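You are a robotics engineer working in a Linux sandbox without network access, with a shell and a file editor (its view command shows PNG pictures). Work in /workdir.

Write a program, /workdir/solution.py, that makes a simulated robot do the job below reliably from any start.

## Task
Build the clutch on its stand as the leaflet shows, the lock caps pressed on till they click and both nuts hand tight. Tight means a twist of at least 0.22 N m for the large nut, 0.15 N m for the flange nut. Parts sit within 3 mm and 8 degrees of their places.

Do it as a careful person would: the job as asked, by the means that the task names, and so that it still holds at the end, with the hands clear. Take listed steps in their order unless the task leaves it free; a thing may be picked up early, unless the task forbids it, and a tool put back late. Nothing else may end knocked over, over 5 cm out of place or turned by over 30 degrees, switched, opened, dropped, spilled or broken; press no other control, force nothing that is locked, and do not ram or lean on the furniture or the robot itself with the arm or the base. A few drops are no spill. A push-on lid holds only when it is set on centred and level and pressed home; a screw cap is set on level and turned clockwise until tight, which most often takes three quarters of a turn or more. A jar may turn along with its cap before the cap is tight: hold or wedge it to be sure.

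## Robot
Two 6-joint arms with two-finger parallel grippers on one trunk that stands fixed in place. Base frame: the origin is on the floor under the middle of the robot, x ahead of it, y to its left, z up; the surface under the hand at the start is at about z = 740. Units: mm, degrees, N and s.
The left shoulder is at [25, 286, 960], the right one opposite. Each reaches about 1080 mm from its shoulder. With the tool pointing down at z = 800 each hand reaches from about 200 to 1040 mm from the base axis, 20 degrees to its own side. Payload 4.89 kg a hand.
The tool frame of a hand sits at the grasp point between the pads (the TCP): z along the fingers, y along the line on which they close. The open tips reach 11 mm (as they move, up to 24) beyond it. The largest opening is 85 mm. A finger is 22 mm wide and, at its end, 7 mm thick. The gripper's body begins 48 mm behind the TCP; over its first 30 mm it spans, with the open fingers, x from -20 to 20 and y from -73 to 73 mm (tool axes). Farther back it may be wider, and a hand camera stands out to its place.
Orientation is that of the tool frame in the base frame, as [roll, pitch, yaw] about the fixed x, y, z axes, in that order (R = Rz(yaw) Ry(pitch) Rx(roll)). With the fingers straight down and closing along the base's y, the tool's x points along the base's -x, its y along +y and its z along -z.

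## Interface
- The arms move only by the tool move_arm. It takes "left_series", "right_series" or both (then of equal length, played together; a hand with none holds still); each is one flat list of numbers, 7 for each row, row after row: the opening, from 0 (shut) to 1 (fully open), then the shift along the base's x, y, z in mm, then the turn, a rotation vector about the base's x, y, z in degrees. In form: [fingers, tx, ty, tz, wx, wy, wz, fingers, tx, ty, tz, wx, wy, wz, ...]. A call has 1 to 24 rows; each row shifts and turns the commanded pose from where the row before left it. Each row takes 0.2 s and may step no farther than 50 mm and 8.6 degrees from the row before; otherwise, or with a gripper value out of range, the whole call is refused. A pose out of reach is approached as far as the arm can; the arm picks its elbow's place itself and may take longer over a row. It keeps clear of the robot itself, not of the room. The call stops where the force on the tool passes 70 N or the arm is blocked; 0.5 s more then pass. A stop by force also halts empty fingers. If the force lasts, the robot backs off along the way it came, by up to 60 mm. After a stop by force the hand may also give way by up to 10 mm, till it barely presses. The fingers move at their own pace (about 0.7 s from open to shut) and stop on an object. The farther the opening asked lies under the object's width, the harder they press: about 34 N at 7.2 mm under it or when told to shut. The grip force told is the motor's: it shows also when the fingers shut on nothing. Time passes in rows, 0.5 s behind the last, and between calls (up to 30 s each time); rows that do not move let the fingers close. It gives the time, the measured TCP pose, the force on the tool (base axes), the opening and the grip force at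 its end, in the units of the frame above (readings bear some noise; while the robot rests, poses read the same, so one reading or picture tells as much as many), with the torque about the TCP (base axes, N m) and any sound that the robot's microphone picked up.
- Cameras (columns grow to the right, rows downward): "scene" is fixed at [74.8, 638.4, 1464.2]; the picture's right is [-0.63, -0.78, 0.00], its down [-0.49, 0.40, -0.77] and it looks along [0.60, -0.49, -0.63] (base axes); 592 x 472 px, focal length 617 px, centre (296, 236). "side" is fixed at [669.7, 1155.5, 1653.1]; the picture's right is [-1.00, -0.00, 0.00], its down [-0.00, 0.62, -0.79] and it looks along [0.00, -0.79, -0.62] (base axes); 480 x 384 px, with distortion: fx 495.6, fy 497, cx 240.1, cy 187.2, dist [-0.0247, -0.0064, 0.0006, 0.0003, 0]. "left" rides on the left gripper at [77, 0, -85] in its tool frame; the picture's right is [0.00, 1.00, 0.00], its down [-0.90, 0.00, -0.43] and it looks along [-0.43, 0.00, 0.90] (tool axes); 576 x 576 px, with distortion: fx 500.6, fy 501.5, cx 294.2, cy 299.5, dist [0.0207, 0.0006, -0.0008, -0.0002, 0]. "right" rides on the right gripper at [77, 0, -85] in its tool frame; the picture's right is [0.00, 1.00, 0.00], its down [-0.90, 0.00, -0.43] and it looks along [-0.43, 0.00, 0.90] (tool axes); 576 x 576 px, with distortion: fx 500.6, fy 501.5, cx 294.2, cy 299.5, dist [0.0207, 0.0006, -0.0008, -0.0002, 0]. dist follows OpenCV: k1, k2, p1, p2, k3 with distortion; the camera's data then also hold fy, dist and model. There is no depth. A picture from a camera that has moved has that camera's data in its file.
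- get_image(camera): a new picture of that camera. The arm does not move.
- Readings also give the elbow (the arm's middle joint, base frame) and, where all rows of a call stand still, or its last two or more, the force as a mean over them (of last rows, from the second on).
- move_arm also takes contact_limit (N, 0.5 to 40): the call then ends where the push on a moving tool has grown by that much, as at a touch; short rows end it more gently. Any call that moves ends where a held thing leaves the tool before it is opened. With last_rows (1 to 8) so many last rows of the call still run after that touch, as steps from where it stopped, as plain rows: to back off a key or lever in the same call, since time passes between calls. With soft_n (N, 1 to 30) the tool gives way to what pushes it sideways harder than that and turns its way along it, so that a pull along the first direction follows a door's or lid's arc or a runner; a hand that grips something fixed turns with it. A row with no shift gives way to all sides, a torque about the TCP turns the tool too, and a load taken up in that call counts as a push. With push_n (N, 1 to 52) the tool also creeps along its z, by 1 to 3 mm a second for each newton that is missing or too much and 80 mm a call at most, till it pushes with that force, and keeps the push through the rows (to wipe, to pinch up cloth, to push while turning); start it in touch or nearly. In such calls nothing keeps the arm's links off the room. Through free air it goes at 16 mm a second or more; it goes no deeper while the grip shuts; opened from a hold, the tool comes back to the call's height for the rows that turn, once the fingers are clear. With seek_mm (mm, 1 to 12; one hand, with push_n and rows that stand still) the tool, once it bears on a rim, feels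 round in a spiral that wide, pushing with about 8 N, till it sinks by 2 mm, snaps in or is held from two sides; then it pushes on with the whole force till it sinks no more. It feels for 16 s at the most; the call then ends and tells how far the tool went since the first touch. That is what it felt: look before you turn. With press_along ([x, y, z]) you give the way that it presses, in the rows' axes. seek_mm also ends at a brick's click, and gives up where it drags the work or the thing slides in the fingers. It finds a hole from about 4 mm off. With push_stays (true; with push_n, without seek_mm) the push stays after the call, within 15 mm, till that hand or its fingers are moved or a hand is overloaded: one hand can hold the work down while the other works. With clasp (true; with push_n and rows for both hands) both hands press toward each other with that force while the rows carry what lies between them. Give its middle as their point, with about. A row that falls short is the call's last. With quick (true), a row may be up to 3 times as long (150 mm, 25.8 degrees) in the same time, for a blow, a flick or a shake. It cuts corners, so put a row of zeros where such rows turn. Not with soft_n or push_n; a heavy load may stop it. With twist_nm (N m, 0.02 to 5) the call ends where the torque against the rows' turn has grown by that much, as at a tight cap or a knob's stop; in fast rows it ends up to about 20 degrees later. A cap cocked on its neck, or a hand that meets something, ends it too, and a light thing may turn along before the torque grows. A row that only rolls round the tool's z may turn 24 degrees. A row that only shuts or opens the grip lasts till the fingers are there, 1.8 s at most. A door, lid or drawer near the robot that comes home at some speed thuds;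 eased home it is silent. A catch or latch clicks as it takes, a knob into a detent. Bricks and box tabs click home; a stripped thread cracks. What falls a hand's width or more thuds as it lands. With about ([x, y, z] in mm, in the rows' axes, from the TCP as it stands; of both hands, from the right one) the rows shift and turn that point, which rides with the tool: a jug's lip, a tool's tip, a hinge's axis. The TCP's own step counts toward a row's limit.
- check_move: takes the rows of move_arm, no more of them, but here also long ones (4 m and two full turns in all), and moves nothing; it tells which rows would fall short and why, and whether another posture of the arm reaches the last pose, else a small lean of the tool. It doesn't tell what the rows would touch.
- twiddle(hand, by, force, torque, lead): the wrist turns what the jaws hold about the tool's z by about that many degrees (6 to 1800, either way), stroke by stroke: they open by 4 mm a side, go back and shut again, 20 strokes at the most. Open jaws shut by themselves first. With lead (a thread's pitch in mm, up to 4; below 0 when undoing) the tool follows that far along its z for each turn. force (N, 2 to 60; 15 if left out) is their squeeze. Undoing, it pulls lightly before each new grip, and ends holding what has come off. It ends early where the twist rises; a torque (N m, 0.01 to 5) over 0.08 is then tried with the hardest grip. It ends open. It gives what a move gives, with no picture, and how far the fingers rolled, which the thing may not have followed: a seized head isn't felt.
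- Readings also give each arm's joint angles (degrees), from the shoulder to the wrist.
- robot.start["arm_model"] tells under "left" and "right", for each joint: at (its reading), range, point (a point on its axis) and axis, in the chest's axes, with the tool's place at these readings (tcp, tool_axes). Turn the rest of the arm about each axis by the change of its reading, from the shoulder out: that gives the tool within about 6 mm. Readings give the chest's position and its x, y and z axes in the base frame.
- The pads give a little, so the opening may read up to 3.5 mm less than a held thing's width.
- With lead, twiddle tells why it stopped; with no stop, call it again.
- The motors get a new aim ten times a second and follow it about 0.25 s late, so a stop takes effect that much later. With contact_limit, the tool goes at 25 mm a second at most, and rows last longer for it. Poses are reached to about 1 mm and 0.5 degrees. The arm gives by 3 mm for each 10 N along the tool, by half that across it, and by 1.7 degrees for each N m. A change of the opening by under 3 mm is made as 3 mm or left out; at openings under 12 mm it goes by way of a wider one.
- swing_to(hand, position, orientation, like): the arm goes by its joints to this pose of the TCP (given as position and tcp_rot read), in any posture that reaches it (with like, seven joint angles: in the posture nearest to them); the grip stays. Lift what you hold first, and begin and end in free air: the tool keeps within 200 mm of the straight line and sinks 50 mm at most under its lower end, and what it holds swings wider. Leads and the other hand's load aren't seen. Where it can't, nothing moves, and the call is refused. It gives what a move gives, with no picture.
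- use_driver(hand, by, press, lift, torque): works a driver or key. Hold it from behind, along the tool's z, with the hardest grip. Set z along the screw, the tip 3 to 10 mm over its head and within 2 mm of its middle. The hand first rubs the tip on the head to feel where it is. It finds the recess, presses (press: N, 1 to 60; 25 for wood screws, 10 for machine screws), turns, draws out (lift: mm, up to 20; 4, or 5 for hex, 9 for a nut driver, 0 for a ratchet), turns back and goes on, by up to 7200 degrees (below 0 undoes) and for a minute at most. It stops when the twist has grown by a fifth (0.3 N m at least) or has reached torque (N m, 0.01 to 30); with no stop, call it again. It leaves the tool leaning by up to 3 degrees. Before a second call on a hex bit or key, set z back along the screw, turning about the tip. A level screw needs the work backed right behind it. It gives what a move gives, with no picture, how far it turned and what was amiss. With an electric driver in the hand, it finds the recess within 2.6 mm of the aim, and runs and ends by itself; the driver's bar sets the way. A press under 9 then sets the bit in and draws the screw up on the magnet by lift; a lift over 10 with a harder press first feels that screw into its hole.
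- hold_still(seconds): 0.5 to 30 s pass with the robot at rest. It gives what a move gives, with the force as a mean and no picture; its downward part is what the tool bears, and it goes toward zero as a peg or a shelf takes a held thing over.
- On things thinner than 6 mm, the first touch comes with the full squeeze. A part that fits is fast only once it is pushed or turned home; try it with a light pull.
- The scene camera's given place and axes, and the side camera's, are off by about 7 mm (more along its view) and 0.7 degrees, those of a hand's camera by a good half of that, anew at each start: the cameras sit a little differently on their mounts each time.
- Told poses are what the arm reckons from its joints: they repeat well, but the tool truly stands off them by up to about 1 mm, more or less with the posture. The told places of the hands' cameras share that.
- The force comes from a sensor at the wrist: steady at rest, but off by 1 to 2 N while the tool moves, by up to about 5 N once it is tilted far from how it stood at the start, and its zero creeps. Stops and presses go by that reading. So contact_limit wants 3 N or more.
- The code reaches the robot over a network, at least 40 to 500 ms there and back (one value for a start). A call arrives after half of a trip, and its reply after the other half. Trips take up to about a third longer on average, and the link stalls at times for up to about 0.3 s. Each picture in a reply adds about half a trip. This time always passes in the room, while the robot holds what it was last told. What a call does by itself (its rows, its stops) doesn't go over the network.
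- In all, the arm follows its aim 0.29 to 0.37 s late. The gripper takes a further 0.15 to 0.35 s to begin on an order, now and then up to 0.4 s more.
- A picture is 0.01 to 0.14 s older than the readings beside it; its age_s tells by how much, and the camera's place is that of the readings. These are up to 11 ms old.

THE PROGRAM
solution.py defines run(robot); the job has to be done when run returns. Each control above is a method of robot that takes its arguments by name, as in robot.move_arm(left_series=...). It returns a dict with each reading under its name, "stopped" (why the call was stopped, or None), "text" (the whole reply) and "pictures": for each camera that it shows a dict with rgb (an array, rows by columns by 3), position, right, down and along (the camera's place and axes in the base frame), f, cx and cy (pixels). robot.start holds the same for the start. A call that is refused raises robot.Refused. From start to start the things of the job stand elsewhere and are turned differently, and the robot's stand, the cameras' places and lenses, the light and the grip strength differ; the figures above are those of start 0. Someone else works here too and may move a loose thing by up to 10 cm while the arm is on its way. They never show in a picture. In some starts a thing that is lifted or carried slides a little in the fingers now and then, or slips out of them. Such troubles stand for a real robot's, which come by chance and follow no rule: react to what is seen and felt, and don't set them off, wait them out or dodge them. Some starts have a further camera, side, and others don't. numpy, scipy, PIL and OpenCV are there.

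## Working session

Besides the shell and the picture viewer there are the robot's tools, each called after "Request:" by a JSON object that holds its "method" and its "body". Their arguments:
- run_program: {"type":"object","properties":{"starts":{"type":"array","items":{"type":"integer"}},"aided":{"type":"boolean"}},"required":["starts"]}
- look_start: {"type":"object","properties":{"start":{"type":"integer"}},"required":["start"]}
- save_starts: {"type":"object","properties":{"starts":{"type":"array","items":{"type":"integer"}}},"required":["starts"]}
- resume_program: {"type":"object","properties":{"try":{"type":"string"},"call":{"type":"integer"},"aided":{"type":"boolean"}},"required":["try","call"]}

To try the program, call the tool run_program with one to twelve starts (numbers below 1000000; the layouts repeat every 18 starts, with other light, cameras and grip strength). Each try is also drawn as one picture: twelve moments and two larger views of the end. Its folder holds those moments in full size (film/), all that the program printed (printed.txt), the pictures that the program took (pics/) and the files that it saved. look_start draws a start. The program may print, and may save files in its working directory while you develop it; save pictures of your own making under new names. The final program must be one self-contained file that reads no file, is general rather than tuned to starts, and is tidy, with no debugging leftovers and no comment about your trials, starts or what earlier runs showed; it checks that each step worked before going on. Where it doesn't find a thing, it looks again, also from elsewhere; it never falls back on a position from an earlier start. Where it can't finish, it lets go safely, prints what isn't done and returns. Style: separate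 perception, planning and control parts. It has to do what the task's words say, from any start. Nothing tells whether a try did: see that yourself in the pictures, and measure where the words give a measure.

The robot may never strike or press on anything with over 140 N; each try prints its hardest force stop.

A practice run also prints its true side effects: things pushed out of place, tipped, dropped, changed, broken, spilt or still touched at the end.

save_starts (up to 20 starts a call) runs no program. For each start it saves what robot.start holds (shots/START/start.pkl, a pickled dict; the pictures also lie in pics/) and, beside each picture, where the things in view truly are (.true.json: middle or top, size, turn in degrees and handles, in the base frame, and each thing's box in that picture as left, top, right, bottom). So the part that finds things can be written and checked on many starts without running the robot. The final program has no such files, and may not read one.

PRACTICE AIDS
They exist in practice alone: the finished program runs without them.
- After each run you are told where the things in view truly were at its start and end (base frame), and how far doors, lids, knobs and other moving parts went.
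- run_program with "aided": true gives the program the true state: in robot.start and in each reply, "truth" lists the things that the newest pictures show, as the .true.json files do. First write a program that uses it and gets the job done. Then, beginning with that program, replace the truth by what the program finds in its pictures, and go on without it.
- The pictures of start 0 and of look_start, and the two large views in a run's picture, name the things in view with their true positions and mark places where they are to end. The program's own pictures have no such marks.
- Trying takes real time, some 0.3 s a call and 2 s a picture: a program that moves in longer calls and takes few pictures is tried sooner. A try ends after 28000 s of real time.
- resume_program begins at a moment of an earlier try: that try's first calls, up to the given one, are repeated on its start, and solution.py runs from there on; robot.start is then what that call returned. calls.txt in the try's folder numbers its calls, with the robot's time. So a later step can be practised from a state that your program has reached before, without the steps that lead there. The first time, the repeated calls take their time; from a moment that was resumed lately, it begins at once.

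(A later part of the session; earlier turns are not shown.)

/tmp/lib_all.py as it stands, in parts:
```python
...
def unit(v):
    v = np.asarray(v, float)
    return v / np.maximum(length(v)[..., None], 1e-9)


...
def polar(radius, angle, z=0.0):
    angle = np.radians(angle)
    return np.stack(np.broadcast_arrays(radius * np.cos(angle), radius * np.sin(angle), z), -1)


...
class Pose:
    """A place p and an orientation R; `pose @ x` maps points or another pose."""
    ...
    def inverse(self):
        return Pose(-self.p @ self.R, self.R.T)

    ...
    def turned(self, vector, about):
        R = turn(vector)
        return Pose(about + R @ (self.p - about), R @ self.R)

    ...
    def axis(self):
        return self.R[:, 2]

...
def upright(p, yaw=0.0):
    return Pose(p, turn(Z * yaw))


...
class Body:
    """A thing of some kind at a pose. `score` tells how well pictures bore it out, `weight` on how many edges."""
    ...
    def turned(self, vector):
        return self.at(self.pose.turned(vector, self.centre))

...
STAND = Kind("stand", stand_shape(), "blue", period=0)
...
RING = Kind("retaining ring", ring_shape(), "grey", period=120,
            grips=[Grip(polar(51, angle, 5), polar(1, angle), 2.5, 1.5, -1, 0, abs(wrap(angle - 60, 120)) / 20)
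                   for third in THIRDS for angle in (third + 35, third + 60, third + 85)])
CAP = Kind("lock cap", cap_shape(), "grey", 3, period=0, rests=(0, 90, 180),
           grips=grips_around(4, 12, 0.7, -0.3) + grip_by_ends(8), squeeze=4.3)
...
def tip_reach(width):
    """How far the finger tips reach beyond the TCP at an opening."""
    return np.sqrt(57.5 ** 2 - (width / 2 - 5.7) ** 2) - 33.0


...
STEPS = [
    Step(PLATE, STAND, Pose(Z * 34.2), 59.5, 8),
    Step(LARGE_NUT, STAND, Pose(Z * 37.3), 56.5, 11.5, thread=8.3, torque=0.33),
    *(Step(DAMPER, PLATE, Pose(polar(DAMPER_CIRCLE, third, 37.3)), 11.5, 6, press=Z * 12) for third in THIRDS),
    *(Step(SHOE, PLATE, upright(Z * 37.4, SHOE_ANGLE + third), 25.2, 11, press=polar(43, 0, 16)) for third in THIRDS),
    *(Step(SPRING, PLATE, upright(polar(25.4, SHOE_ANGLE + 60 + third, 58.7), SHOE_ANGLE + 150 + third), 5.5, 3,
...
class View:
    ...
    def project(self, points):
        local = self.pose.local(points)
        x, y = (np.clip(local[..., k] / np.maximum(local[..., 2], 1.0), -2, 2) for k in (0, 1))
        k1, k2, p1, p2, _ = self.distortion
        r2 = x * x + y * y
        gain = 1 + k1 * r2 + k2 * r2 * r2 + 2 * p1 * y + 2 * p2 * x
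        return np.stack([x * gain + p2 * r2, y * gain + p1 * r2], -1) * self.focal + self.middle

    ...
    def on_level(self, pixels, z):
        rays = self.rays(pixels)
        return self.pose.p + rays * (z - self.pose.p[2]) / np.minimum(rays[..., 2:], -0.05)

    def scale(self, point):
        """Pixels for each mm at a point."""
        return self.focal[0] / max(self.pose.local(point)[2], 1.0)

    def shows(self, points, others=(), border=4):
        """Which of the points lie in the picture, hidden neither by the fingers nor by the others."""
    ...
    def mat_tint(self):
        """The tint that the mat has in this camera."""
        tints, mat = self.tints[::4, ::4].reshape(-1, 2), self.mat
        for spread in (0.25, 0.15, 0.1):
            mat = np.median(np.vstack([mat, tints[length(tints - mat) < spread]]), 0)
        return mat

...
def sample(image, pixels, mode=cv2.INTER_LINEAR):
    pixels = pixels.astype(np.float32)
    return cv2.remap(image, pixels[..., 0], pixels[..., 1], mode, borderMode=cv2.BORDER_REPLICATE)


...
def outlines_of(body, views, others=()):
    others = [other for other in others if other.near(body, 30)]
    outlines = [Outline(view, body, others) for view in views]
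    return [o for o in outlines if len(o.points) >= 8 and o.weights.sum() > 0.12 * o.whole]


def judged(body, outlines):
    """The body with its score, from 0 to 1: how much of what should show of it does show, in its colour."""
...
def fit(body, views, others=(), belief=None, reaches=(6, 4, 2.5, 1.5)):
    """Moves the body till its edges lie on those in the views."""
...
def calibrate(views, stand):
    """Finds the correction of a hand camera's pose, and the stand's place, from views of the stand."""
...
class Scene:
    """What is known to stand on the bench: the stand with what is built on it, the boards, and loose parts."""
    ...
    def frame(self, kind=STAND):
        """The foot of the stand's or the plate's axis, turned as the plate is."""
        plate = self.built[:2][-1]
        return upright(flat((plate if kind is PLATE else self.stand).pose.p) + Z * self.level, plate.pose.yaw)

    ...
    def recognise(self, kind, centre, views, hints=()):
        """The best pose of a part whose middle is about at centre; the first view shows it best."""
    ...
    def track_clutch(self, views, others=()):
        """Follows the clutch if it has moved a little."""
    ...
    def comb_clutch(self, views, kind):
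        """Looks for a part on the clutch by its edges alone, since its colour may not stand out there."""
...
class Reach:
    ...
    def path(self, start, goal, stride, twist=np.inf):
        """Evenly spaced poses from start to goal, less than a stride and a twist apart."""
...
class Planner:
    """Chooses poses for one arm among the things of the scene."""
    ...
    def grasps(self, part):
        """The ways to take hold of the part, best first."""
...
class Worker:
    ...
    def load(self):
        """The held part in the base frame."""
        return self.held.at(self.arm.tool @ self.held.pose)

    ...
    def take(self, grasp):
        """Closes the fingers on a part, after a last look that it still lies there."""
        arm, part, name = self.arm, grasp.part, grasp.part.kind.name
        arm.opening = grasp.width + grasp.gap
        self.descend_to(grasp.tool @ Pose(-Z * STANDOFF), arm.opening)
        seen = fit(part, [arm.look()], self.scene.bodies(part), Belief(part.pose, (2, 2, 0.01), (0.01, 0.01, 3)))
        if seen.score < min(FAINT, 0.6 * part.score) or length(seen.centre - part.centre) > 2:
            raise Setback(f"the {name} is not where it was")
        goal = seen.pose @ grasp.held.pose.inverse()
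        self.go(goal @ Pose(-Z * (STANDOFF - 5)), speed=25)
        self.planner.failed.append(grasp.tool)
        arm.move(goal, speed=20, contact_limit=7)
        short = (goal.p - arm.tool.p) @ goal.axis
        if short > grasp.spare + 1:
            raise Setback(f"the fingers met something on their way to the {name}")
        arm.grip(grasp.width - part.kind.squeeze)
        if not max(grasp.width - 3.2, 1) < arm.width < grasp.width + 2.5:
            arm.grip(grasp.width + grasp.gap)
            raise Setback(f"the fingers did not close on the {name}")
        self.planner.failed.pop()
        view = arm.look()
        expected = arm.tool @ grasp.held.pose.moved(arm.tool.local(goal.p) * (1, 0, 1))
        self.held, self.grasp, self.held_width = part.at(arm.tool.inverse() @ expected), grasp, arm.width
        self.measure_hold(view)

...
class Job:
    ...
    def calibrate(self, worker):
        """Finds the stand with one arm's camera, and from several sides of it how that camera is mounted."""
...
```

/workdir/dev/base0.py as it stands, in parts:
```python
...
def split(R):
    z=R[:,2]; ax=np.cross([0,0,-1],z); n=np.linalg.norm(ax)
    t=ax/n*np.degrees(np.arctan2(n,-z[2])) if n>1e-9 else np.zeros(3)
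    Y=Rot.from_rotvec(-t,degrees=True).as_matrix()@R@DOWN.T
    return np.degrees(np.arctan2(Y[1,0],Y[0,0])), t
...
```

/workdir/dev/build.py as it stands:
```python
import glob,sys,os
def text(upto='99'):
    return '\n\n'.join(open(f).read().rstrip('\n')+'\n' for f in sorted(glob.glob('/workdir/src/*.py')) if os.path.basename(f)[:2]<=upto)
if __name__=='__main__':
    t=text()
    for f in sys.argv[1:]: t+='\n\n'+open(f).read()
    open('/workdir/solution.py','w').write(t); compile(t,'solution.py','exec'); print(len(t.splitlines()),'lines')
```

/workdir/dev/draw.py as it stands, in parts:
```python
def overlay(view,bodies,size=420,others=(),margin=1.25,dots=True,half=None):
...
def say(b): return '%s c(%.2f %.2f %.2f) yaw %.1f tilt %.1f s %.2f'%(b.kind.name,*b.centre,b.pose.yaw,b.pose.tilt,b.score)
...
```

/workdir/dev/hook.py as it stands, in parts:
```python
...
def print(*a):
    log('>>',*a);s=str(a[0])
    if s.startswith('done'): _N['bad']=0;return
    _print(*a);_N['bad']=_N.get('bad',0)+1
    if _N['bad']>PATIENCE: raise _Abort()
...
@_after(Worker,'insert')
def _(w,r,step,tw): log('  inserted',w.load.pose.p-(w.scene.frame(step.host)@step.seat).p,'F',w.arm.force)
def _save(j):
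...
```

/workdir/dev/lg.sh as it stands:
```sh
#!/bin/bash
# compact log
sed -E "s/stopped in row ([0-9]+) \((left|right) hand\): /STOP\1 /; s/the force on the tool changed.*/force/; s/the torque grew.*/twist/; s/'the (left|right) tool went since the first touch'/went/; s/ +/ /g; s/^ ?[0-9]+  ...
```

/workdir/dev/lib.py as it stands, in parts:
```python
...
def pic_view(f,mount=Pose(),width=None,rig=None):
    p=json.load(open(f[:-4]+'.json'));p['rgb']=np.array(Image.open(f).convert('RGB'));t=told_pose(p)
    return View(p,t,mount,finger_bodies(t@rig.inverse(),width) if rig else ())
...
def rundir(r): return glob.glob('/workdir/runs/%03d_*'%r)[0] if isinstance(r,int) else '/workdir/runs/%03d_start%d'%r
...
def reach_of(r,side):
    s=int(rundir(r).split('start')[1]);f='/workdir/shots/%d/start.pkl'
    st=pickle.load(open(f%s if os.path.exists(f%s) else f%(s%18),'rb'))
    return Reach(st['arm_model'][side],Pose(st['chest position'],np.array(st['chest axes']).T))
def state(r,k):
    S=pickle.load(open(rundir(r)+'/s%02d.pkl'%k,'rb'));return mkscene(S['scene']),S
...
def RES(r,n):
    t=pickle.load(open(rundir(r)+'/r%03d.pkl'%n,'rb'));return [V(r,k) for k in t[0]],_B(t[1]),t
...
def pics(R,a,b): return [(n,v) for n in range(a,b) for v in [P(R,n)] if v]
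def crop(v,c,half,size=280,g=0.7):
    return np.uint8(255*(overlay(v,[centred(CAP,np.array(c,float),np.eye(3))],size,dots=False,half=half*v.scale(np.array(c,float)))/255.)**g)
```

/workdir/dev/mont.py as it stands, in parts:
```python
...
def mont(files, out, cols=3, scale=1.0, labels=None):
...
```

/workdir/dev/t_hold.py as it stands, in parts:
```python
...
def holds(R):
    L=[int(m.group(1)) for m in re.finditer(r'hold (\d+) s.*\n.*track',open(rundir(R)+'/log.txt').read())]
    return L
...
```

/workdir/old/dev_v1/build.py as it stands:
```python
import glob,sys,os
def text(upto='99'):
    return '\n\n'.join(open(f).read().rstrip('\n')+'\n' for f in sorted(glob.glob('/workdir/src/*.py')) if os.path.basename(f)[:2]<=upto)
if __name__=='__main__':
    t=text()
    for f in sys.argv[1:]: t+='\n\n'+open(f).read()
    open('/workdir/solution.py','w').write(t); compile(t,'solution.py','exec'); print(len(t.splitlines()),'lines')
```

View /workdir/view/a.png

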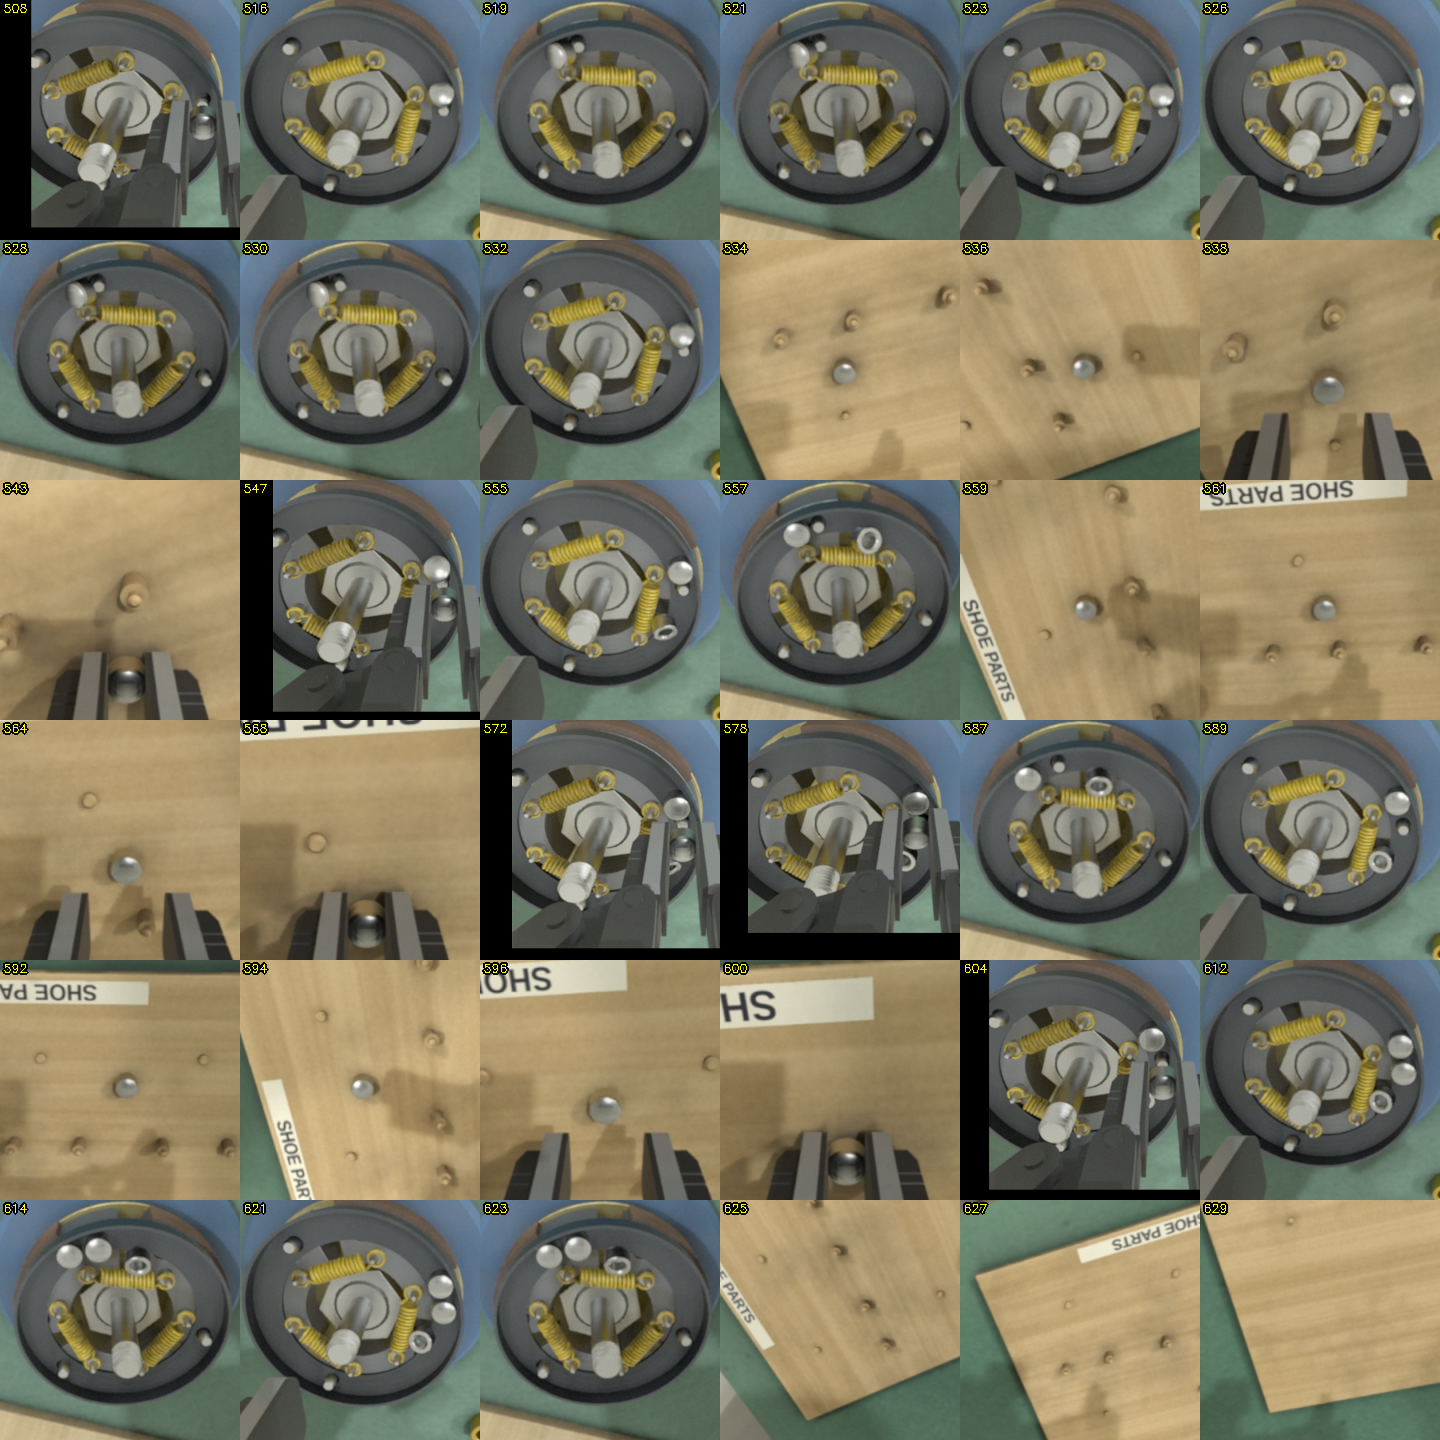

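```bash
cd /workdir; for d in runs/02[78]* runs/030* runs/032*; do echo -n "${d#runs/}: "; W=200 dev/lg.sh ${d#runs/} | awk '/STEP 12 /,/STEP 15 /' | grep -E "inserted|seek|'cl': 6|cl: 6" | sed -E 's/^[0-9]+ c[0-9]+ //; s/inserted //; s/F \[\S+ \S+ /F/; s/send \{cl: 6\}.*/TOUCH/; s/send.*seek.*went/SEEK/' | tr '\n' ' ' | cut -c1-200; echo; done; awk '{printf "%s:%s%s ", $1,$2,substr($4,1,1)} NR%14==0{print ""}' runs/033_start74/calls.txt | sed -n '33,42p'
```

```text
027_start37: [0.09 -0.04 3.61] F0.2] [-0.42 0.26 4.16] F0. ] [0.29 -0. 3.88] F1. ] 

027_start38: 
027_start44: [0.16 0.24 3.34] F3.5] [-0.05 -0.09 4.17] F3.5] [0.23 -0.3 3.47] F1.8] 

027_start48: [0.32 0.19 3.49] F-0.4] [-0.19 0.09 4.09] F0.5] [-0.21 -0.12 4.17] F0.4] 

028_start36: [0.41 0.06 4.4 ] F-0.4] [0.12 0.29 2.54] F2. ] [0.03 -0.01 3.26] F2.4] 

028_start40: [0.17 0.13 2.99] F0.6] [0.17 0.08 3.24] F1.3] [0.14 0.35 3.75] F1.4] 

028_start41: [0.5 0.18 2.24] F1.7] [-0.15 -0.01 3.38] F1.5] [0.34 -0.15 2.66] F3.8] 

028_start51: [-0.29 0.08 4.14] F1.4] [0.18 -0.08 3.83] F0.8] [0.28 -0.44 3.71] F2.1] 

028_start52: [0.11 0. 4.29] F-0.2] [0.09 0.56 3.7 ] F0.2] [-0.03 -0.39 2.73] F2.6] 

028_start56: [0.16 0.35 3.48] F4.5] [0.05 -0.3 4.56] F4. ] [-0.25 0.01 4.13] F1.8] 

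030_start42: [-0.45 -0.23 3.32] F0.2] [0.22 0.31 3.88] F1. ] [-0.07 0.2 4.11] F0.3] 

030_start45: [0.06 -0.19 4.09] F3.5] [-0.29 0.23 4.36] F1.4] [-0.2 -0.02 4.19] F4.9] 

030_start46: [-0.19 -0.27 4.99] F3. ] [0.01 0.01 4.74] F3.8] 

030_start47: [0.2 0.11 3.09] F1.4] [0.07 0.31 3.32] F1.9] [0.22 -0.04 3.75] F1.8] 

030_start49: [0.29 0.32 4.35] F1.6] [-0.09 -0.21 3.98] F-0.2] [0.41 0.01 3.88] F2.3] 

030_start53: [-0.51 0.13 3.71] F-0.5] [0.02 -0.31 3.35] F-0.1] [-0.17 -0.05 3.71] F-0.5] 

032_start57: [0.02 0.11 3.77] F1.4] [0.37 -0.13 3.97] F2.7] [-0.1 0.28 4.37] F0.8] 

032_start58: [0.24 0.03 4.67] F0.3] [0.2 -0.29 3.78] F0.8] [-0.11 0.15 3.71] F0. ] 

032_start59: [-0.22 0.11 4.13] F2.6] [0.13 -0.13 3.95] F0.8] [0.22 -0.01 3.84] F0.8] 

032_start61: [0.28 -0.13 3.81] F1.9] [0.06 -0.11 4.46] F1.3] [0.31 0.27 3.63] F1.8] 

032_start64: [0.39 0.42 3.79] F1.4] [0.23 0.1 3.71] F0.6] [-0.1 0.24 3.84] F1.2] 

032_start68: [0.25 -0.14 4.76] F2. ] [0.16 0.28 4.24] F2.1] [-0.05 -0.14 4.94] F3.4] 

449:1143.3m 450:1145.0m 451:1145.5g 452:1148.0m 453:1153.5m 454:1155.3m 455:1155.7g 456:1157.9m 457:1159.2m 458:1161.0m 459:1178.7m 460:1181.0m 461:1183.1m 462:1185.5m 
463:1186.1g 464:1191.1m 465:1191.5g 466:1196.3m 467:1196.7g 468:1201.8m 469:1202.3g 470:1208.5m 471:1211.0m 472:1211.4g 473:1216.4m 474:1216.9g 475:1220.6m 476:1221.1g 
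477:1226.1m 478:1226.6g 479:1232.3m 480:1232.8g 481:1237.8m 482:1238.2g 483:1248.0m 484:1248.5g 485:1250.2m 486:1252.9m 487:1254.8m 488:1255.3g 489:1258.5m 490:1263.6m 
491:1265.3m 492:1265.9g 493:1267.9m 494:1269.3m 495:1271.2m 496:1288.9m 497:1291.5m 498:1293.4m 499:1295.9m 500:1296.4g 501:1301.3m 502:1301.8g 503:1307.2m 504:1307.6g 
505:1312.6m 506:1313.1g 507:1322.9m 508:1323.4g 509:1325.3m 510:1328.0m 511:1330.2m 512:1330.7g 513:1333.2m 514:1337.9m 515:1339.7m 516:1340.2g 517:1342.2m 518:1343.5m 
519:1345.5m 520:1355.2m 521:1357.4m 522:1357.8g 523:1360.9m 524:1367.9m 525:1369.3m 526:1372.7m 527:1374.6m 528:1376.5m 529:1378.9m 530:1382.6m 531:1383.1g 532:1388.1m 
533:1388.6g 534:1393.6m 535:1394.0g 536:1399.0m 537:1399.5g 538:1414.5m 539:1415.2g 540:1416.9m 541:1419.6m 542:1421.8m 543:1422.3g 544:1424.8m 545:1429.1m 546:1430.9m 
547:1431.4g 548:1433.5m 549:1434.9m 550:1436.8m 551:1454.2m 552:1456.6m 553:1458.5m 554:1461.2m 555:1461.7g 556:1466.8m 557:1467.2g 558:1473.5m 559:1475.2m 560:1477.9m 
561:1479.9m 562:1482.4m 563:1482.8g 564:1487.8m 565:1488.3g 566:1493.8m 567:1494.3g 568:1499.3m 569:1499.8g 570:1508.4m 571:1508.8g 572:1513.8m 573:1514.3g 574:1518.0m 
575:1518.5g 576:1523.4m 577:1523.9g 578:1530.1m 579:1530.6g 580:1535.6m 581:1536.0g 582:1543.9m 583:1548.2m 584:1548.6g 585:1553.7m 586:1554.1g 587:1559.4m 588:1559.9g 
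```

```bash
cd /workdir; cat > /tmp/a.py <<'E'
from lib import *
import re
for d in sorted(glob.glob('/workdir/runs/02[478]_*')+glob.glob('/workdir/runs/03[02]_*')):
    r=os.path.basename(d);R=(int(r[:3]),int(r.split('start')[1]))
    try: sc,S=state(R,13)
    except: continue
    t=open(d+'/log.txt').read();i=t.index('STEP 12');j=t.find('STEP 15');u=t[i:j]
    z=[(float(m[0].split()[2]),float(m[1].split()[2])) for m in re.findall(r"'push_n': 16\} p \[(.*?)\].*?F \[(.*?)\].*snap",u)]
    ins=[(float(m[0].split()[2]),float(m[1].split()[2])) for m in re.findall(r"inserted \[(.*?)\] F \[(.*?)\]",u)]
    ring=[b for b in sc.built if b.kind is RING][0]
    print(R,'level %.1f'%sc.level,'ring %.1f'%(ring.pose.p[2]-sc.level-54.2),'touch',np.array([a-tip_reach(0)-sc.level-64.5 for a,f in z]),'ins',' '.join('%.1f/%.0f'%x for x in ins),'miss',len(re.findall('did not close',t)))
E
dev/py /tmp/a.py
```

```text
(24, 14) level 739.8 ring -0.1 touch [0.28 0.38 0.18] ins 3.8/1 3.7/0 4.3/0 miss 1
(24, 3) level 739.6 ring -0.5 touch [-0.08  0.22  0.32] ins 4.0/2 4.2/3 5.1/2 miss 0
(24, 7) level 739.9 ring -0.8 touch [0.67 0.67 0.67] ins 3.9/2 3.5/5 3.1/4 miss 0
(27, 37) level 740.0 ring 0.1 touch [0.51 0.21 0.31] ins 3.6/0 4.2/0 3.9/1 miss 1
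(27, 44) level 740.5 ring -0.5 touch [0.86 0.76 0.96] ins 3.3/4 4.2/4 3.5/2 miss 0
(27, 48) level 739.0 ring -0.2 touch [0.18 0.38 0.38] ins 3.5/-0 4.1/0 4.2/0 miss 1
(28, 36) level 739.7 ring -0.3 touch [ 0.09 -0.01  0.09] ins 4.4/-0 2.5/2 3.3/2 miss 0
(28, 40) level 739.6 ring -0.6 touch [-0.17 -0.27 -0.17] ins 3.0/1 3.2/1 3.8/1 miss 2
(28, 41) level 740.2 ring -0.7 touch [-0.24 -0.54 -0.44] ins 2.2/2 3.4/2 2.7/4 miss 2
(28, 51) level 740.5 ring -0.4 touch [-0.21 -0.01  0.19] ins 4.1/1 3.8/1 3.7/2 miss 1
(28, 52) level 740.3 ring -0.2 touch [0.38 0.28 0.48] ins 4.3/-0 3.7/0 2.7/3 miss 0
(28, 56) level 739.4 ring -0.7 touch [0.24 0.34 0.44] ins 3.5/4 4.6/4 4.1/2 miss 2
(30, 42) level 740.0 ring -0.1 touch [0.38 0.38 0.38] ins 3.3/0 3.9/1 4.1/0 miss 0
(30, 45) level 739.3 ring -0.2 touch [0.6 0.9 0.7] ins 4.1/4 4.4/1 4.2/5 miss 0
(30, 46) level 738.3 ring -0.5 touch [0.72 0.52] ins 5.0/3 4.7/4 miss 0
(30, 47) level 739.9 ring -0.3 touch [-0.18  0.02  0.02] ins 3.1/1 3.3/2 3.8/2 miss 0
(30, 49) level 739.9 ring -0.3 touch [0.22 0.22 0.22] ins 4.3/2 4.0/-0 3.9/2 miss 0
(30, 53) level 740.7 ring -0.2 touch [-0.37 -0.17 -0.17] ins 3.7/-0 3.4/-0 3.7/-0 miss 1
(32, 57) level 739.6 ring -0.4 touch [0.29 0.19 0.09] ins 3.8/1 4.0/3 4.4/1 miss 0
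(32, 58) level 739.9 ring -0.1 touch [-0.19  0.11  0.11] ins 4.7/0 3.8/1 3.7/0 miss 2
(32, 59) level 739.9 ring -0.1 touch [0.16 0.16 0.06] ins 4.1/3 4.0/1 3.8/1 miss 0
(32, 61) level 740.9 ring -0.3 touch [-0.43 -0.33 -0.23] ins 3.8/2 4.5/1 3.6/2 miss 1
(32, 64) level 738.6 ring -0.1 touch [0.2 0.3 0.2] ins 3.8/1 3.7/1 3.8/1 miss 0
(32, 68) level 739.0 ring -0.4 touch [1.09 1.19 0.99] ins 4.8/2 4.2/2 4.9/3 miss 0
```

```bash
cd /workdir; cat >> dev/lib.py <<'E'
def rebuild(R,xy,upto,ns):
    """scene and view maker of a run without hook (right arm)"""
    L=[v for n,v in pics(R,1,60)][:7];mat=L[0].mat_tint()
    for v in L: v.mat=mat
    mount,stand=calibrate(L[1:],Body(STAND,Pose((*xy,740))))
    tool=Pose(np.zeros(3));rig=Pose((77,0,-85),Rotation.from_matrix(np.array([(0,1,0),(-.9,0,-.43),(-.43,0,.9)]).T).as_matrix())
    def view(n,w=85):
        v=pic_view(glob.glob(rundir(R)+'/pics/%03d_*.png'%n)[0],mount,w,rig);v.mat=mat;v.n=n;v.tool=v.told@rig.inverse();return v
    vs=[view(n) for n in ns];top=None
    for yaw in range(0,120,3):
        f=upright(stand.pose.p,yaw);s=sum(judged(b,outlines_of(b,vs)).score for b in [Body(st.kind,f@st.seat) for st in STEPS[8:11]])
        top=max(top or (0,0),(s,yaw))
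    sc=Scene(stand);sc.built+=[Body(st.kind,upright(stand.pose.p,top[1])@st.seat) for st in STEPS[:upto]];sc.track_clutch(vs)
    return sc,view
E
cat > /tmp/a.py <<'E'
from lib import *
R=(33,67)
L=pics(R,560,790);c=(732,-18,800.)
L=[(n,v) for n,v in L if v.shows(np.array([c]))[0] and v.scale(np.array(c))>2]
ims=[crop(v,(732,-55,800),30,200) for n,v in L]
mont(ims[:28],'/workdir/view/a.png',7,labels=[str(n) for n,v in L])
for R,xy,ns in (((33,67),(732,-18),(449,452)),((33,74),(549,-54),(516,519))):
    sc,view=rebuild(R,xy,12,ns);print(sc.level,sc.frame().p,sc.frame().yaw)
print([view(n).tool.p for n in (543,568,600)])
E
dev/py /tmp/a.py
```

```text
738.9533242814503 [732.28 -18.42 738.95] 108.0
739.399911904591 [548.12 -54.43 739.4 ] 81.12052352916206
[array([ 517.33, -402.49,  775.04]), array([ 463.39, -311.9 ,  774.1 ]), array([ 451.27, -279.47,  775.53])]
```

View /workdir/view/a.png

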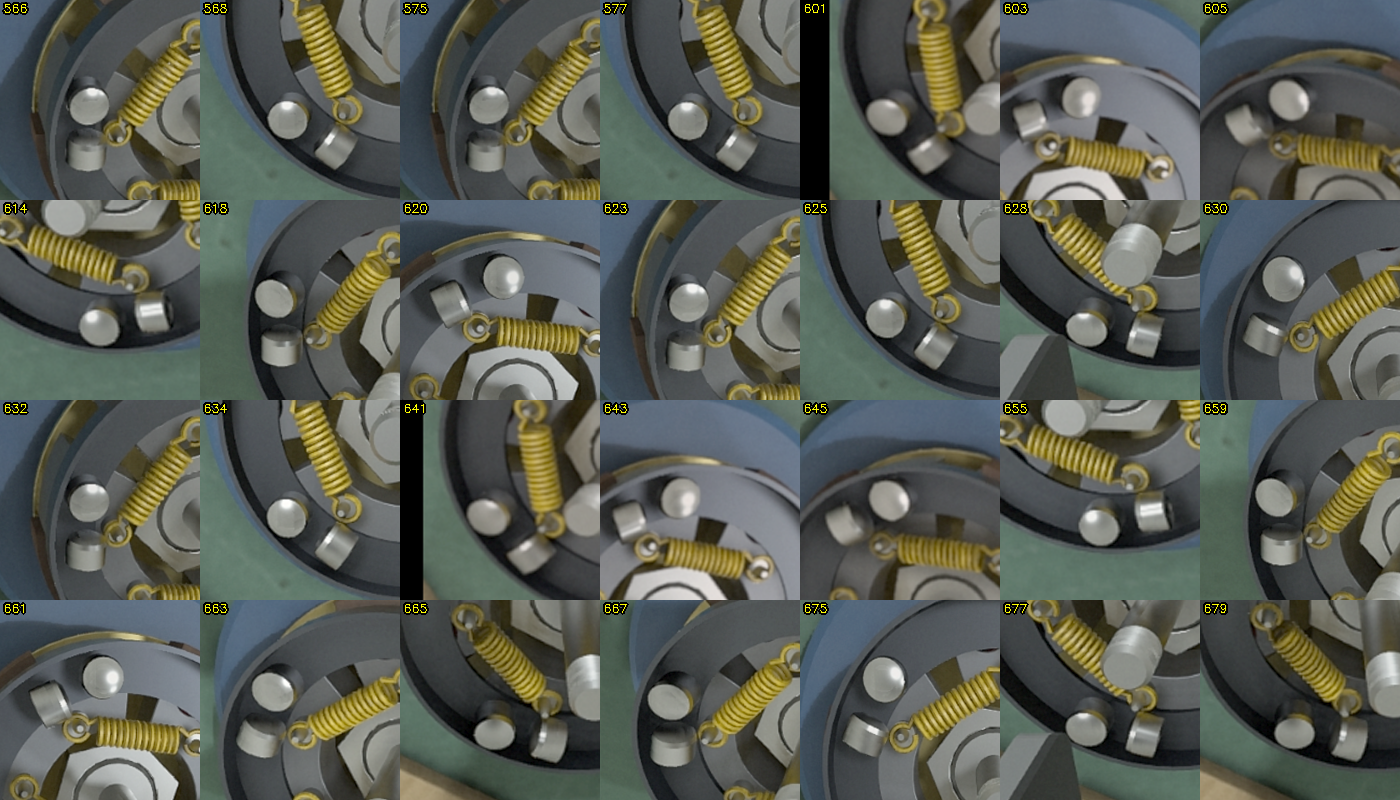

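```bash
cd /workdir; cat > /tmp/a.py <<'E'
from lib import *
R=(33,67)
L=pics(R,660,700)
mont([cv2.resize(v.rgb[:,:,::-1],(230,230),interpolation=cv2.INTER_AREA) for n,v in L][2:8],'/workdir/view/a.png',6,labels=[str(n) for n,v in L][2:])
sc,view=rebuild(R,(732,-18),12,(449,452))
f=sc.frame();caps=[Body(CAP,f@st.seat) for st in STEPS[12:15]];vs=[view(575),view(577)]
sc.built+=[c for c in caps if fit(c,vs).score>.55];print(len(sc.built))
pl=Planner(reach_of(R,'right'),sc)
for ns in ((618,620),(623,625),(632,634),(663,665),(665,667),(679,681)):
    try: vs=[view(n) for n in ns]
    except: continue
    L=sc.comb_clutch(vs,CAP)
    for b in L: print(ns,say(b),len(pl.grasps(b)))
    sc.loose=[]
E
dev/py /tmp/a.py
```

```text
15
(618, 620) lock cap c(747.86 -56.48 800.94) yaw -165.0 tilt 91.2 s 0.67 0
(623, 625) lock cap c(731.30 -62.50 804.23) yaw 44.8 tilt 0.0 s 0.69 2292
(632, 634) lock cap c(730.84 -62.87 805.90) yaw -107.0 tilt 2.0 s 0.71 2206
(663, 665) lock cap c(747.99 -56.63 800.72) yaw -166.3 tilt 90.0 s 0.60 0
(665, 667) lock cap c(691.93 2.43 805.60) yaw -141.5 tilt 2.1 s 0.69 2391
(679, 681) lock cap c(748.02 -56.52 800.61) yaw -164.4 tilt 90.0 s 0.63 0
```

View /workdir/view/a.png

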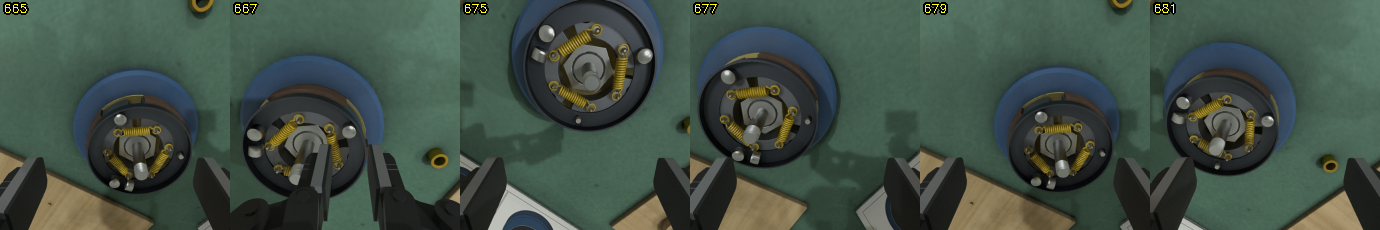

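```bash
cd /workdir; cat > /tmp/a.py <<'E'
from lib import *
S=[]
for d in sorted(glob.glob('/workdir/runs/02[4678]_start*')+glob.glob('/workdir/runs/03[02]_start*')):
    r=os.path.basename(d);R=(int(r[:3]),int(r.split('start')[1].split('_')[0]))
    for f in sorted(glob.glob(d+'/r*.pkl')):
        t=pickle.load(open(f,'rb'))
        if len(t)==4 and t[1][0]=='lock cap' and len(t[3])==1:
            b=Body(CAP,Pose(t[1][1],t[1][2]),t[1][3])
            if abs(b.pose.tilt-90)>45 and b.score>0.55: S.append((R,t[0][0],b,RES(R,t[0][0])[0]))
sc,view=rebuild((33,67),(732,-18),12,(449,452));vs=[view(487),view(489)]
c=vs[1].on_level(np.array([297.,305]),743);sc.credit=lambda b:1
b=sc.recognise(CAP,c,vs);print(say(b),b.weight,say(fit(b.turned(X*180),vs)));S.append(((33,67),487,b,vs))
def feat(b,v):
    top=b.pose.axis@unit(v.pose.p-b.centre)>0
    return sample(v.rgb,v.project(b.pose@polar(np.array([0,1,2,3,4.7])[:,None],np.arange(0,360,30),8*top))).mean(2)
rows=[]
for R,n,b,vs in S:
    g=[feat(b,v) for v in vs]
    rows.append((np.mean([x[:4].min()/np.median(x[4]) for x in g]),np.mean([np.mean(np.minimum(x[2],x[3])/x[4]) for x in g]),R,n,b,vs))
rows.sort(key=lambda r:r[1]);print(len(rows))
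print(' '.join('%s%.2f/%.2f'%('U' if r[4].pose.tilt>90 else '',r[1],r[0]) for r in rows))
pickle.dump([(R,n) for R,n,b,vs in S],open('/tmp/up.pkl','wb'))
ims=[];labs=[]
for r in rows[:20]:
    for v in r[5]: ims.append(np.uint8(255*(overlay(v,[r[4]],130,dots=False,margin=1.3)/255.)**0.7));labs.append('%d_%d t%.0f %.2f'%(*r[2],r[4].pose.tilt,r[1]))
mont(ims,'/workdir/view/a.png',8,labels=labs)
E
dev/py /tmp/a.py
```

```text
lock cap c(533.62 -271.61 744.21) yaw 121.1 tilt 5.2 s 0.71 120.54943557748487 lock cap c(533.55 -271.65 744.00) yaw 177.0 tilt 175.7 s 0.65
97
U0.49/0.32 U0.52/0.29 U0.53/0.29 U0.55/0.29 U0.56/0.38 0.56/0.27 U0.57/0.26 U0.57/0.32 U0.58/0.38 U0.58/0.32 U0.62/0.37 0.86/0.69 0.91/0.82 0.91/0.81 0.91/0.82 0.91/0.81 0.92/0.81 0.92/0.83 0.92/0.86 0.92/0.89 0.92/0.85 0.92/0.86 0.92/0.91 0.92/0.86 0.92/0.90 0.92/0.84 0.92/0.85 0.93/0.86 0.93/0.89 0.93/0.85 0.93/0.85 0.93/0.87 0.93/0.88 0.93/0.82 0.93/0.76 0.93/0.88 0.93/0.88 0.93/0.87 0.93/0.89 0.93/0.91 0.93/0.89 0.94/0.88 0.94/0.88 0.94/0.88 0.94/0.71 0.94/0.89 0.94/0.90 0.94/0.87 0.94/0.83 0.94/0.88 0.94/0.88 0.94/0.90 0.94/0.83 0.94/0.85 0.94/0.89 0.95/0.85 0.95/0.91 0.95/0.90 0.95/0.90 0.95/0.89 0.95/0.89 0.95/0.90 0.95/0.81 0.95/0.87 0.95/0.88 0.95/0.88 0.95/0.89 0.95/0.92 0.96/0.80 0.96/0.85 0.96/0.73 0.96/0.91 0.97/0.90 0.97/0.85 0.98/0.96 0.98/0.85 0.98/0.83 0.98/0.85 0.99/0.92 0.99/0.84 0.99/0.76 0.99/0.86 0.99/0.89 1.01/0.84 1.01/0.86 1.02/0.84 1.03/0.84 1.03/0.97 1.03/0.83 1.03/0.83 1.04/0.88 1.05/0.85 1.05/0.86 1.07/0.90 1.07/0.89 1.12/0.88 1.31/0.55
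```

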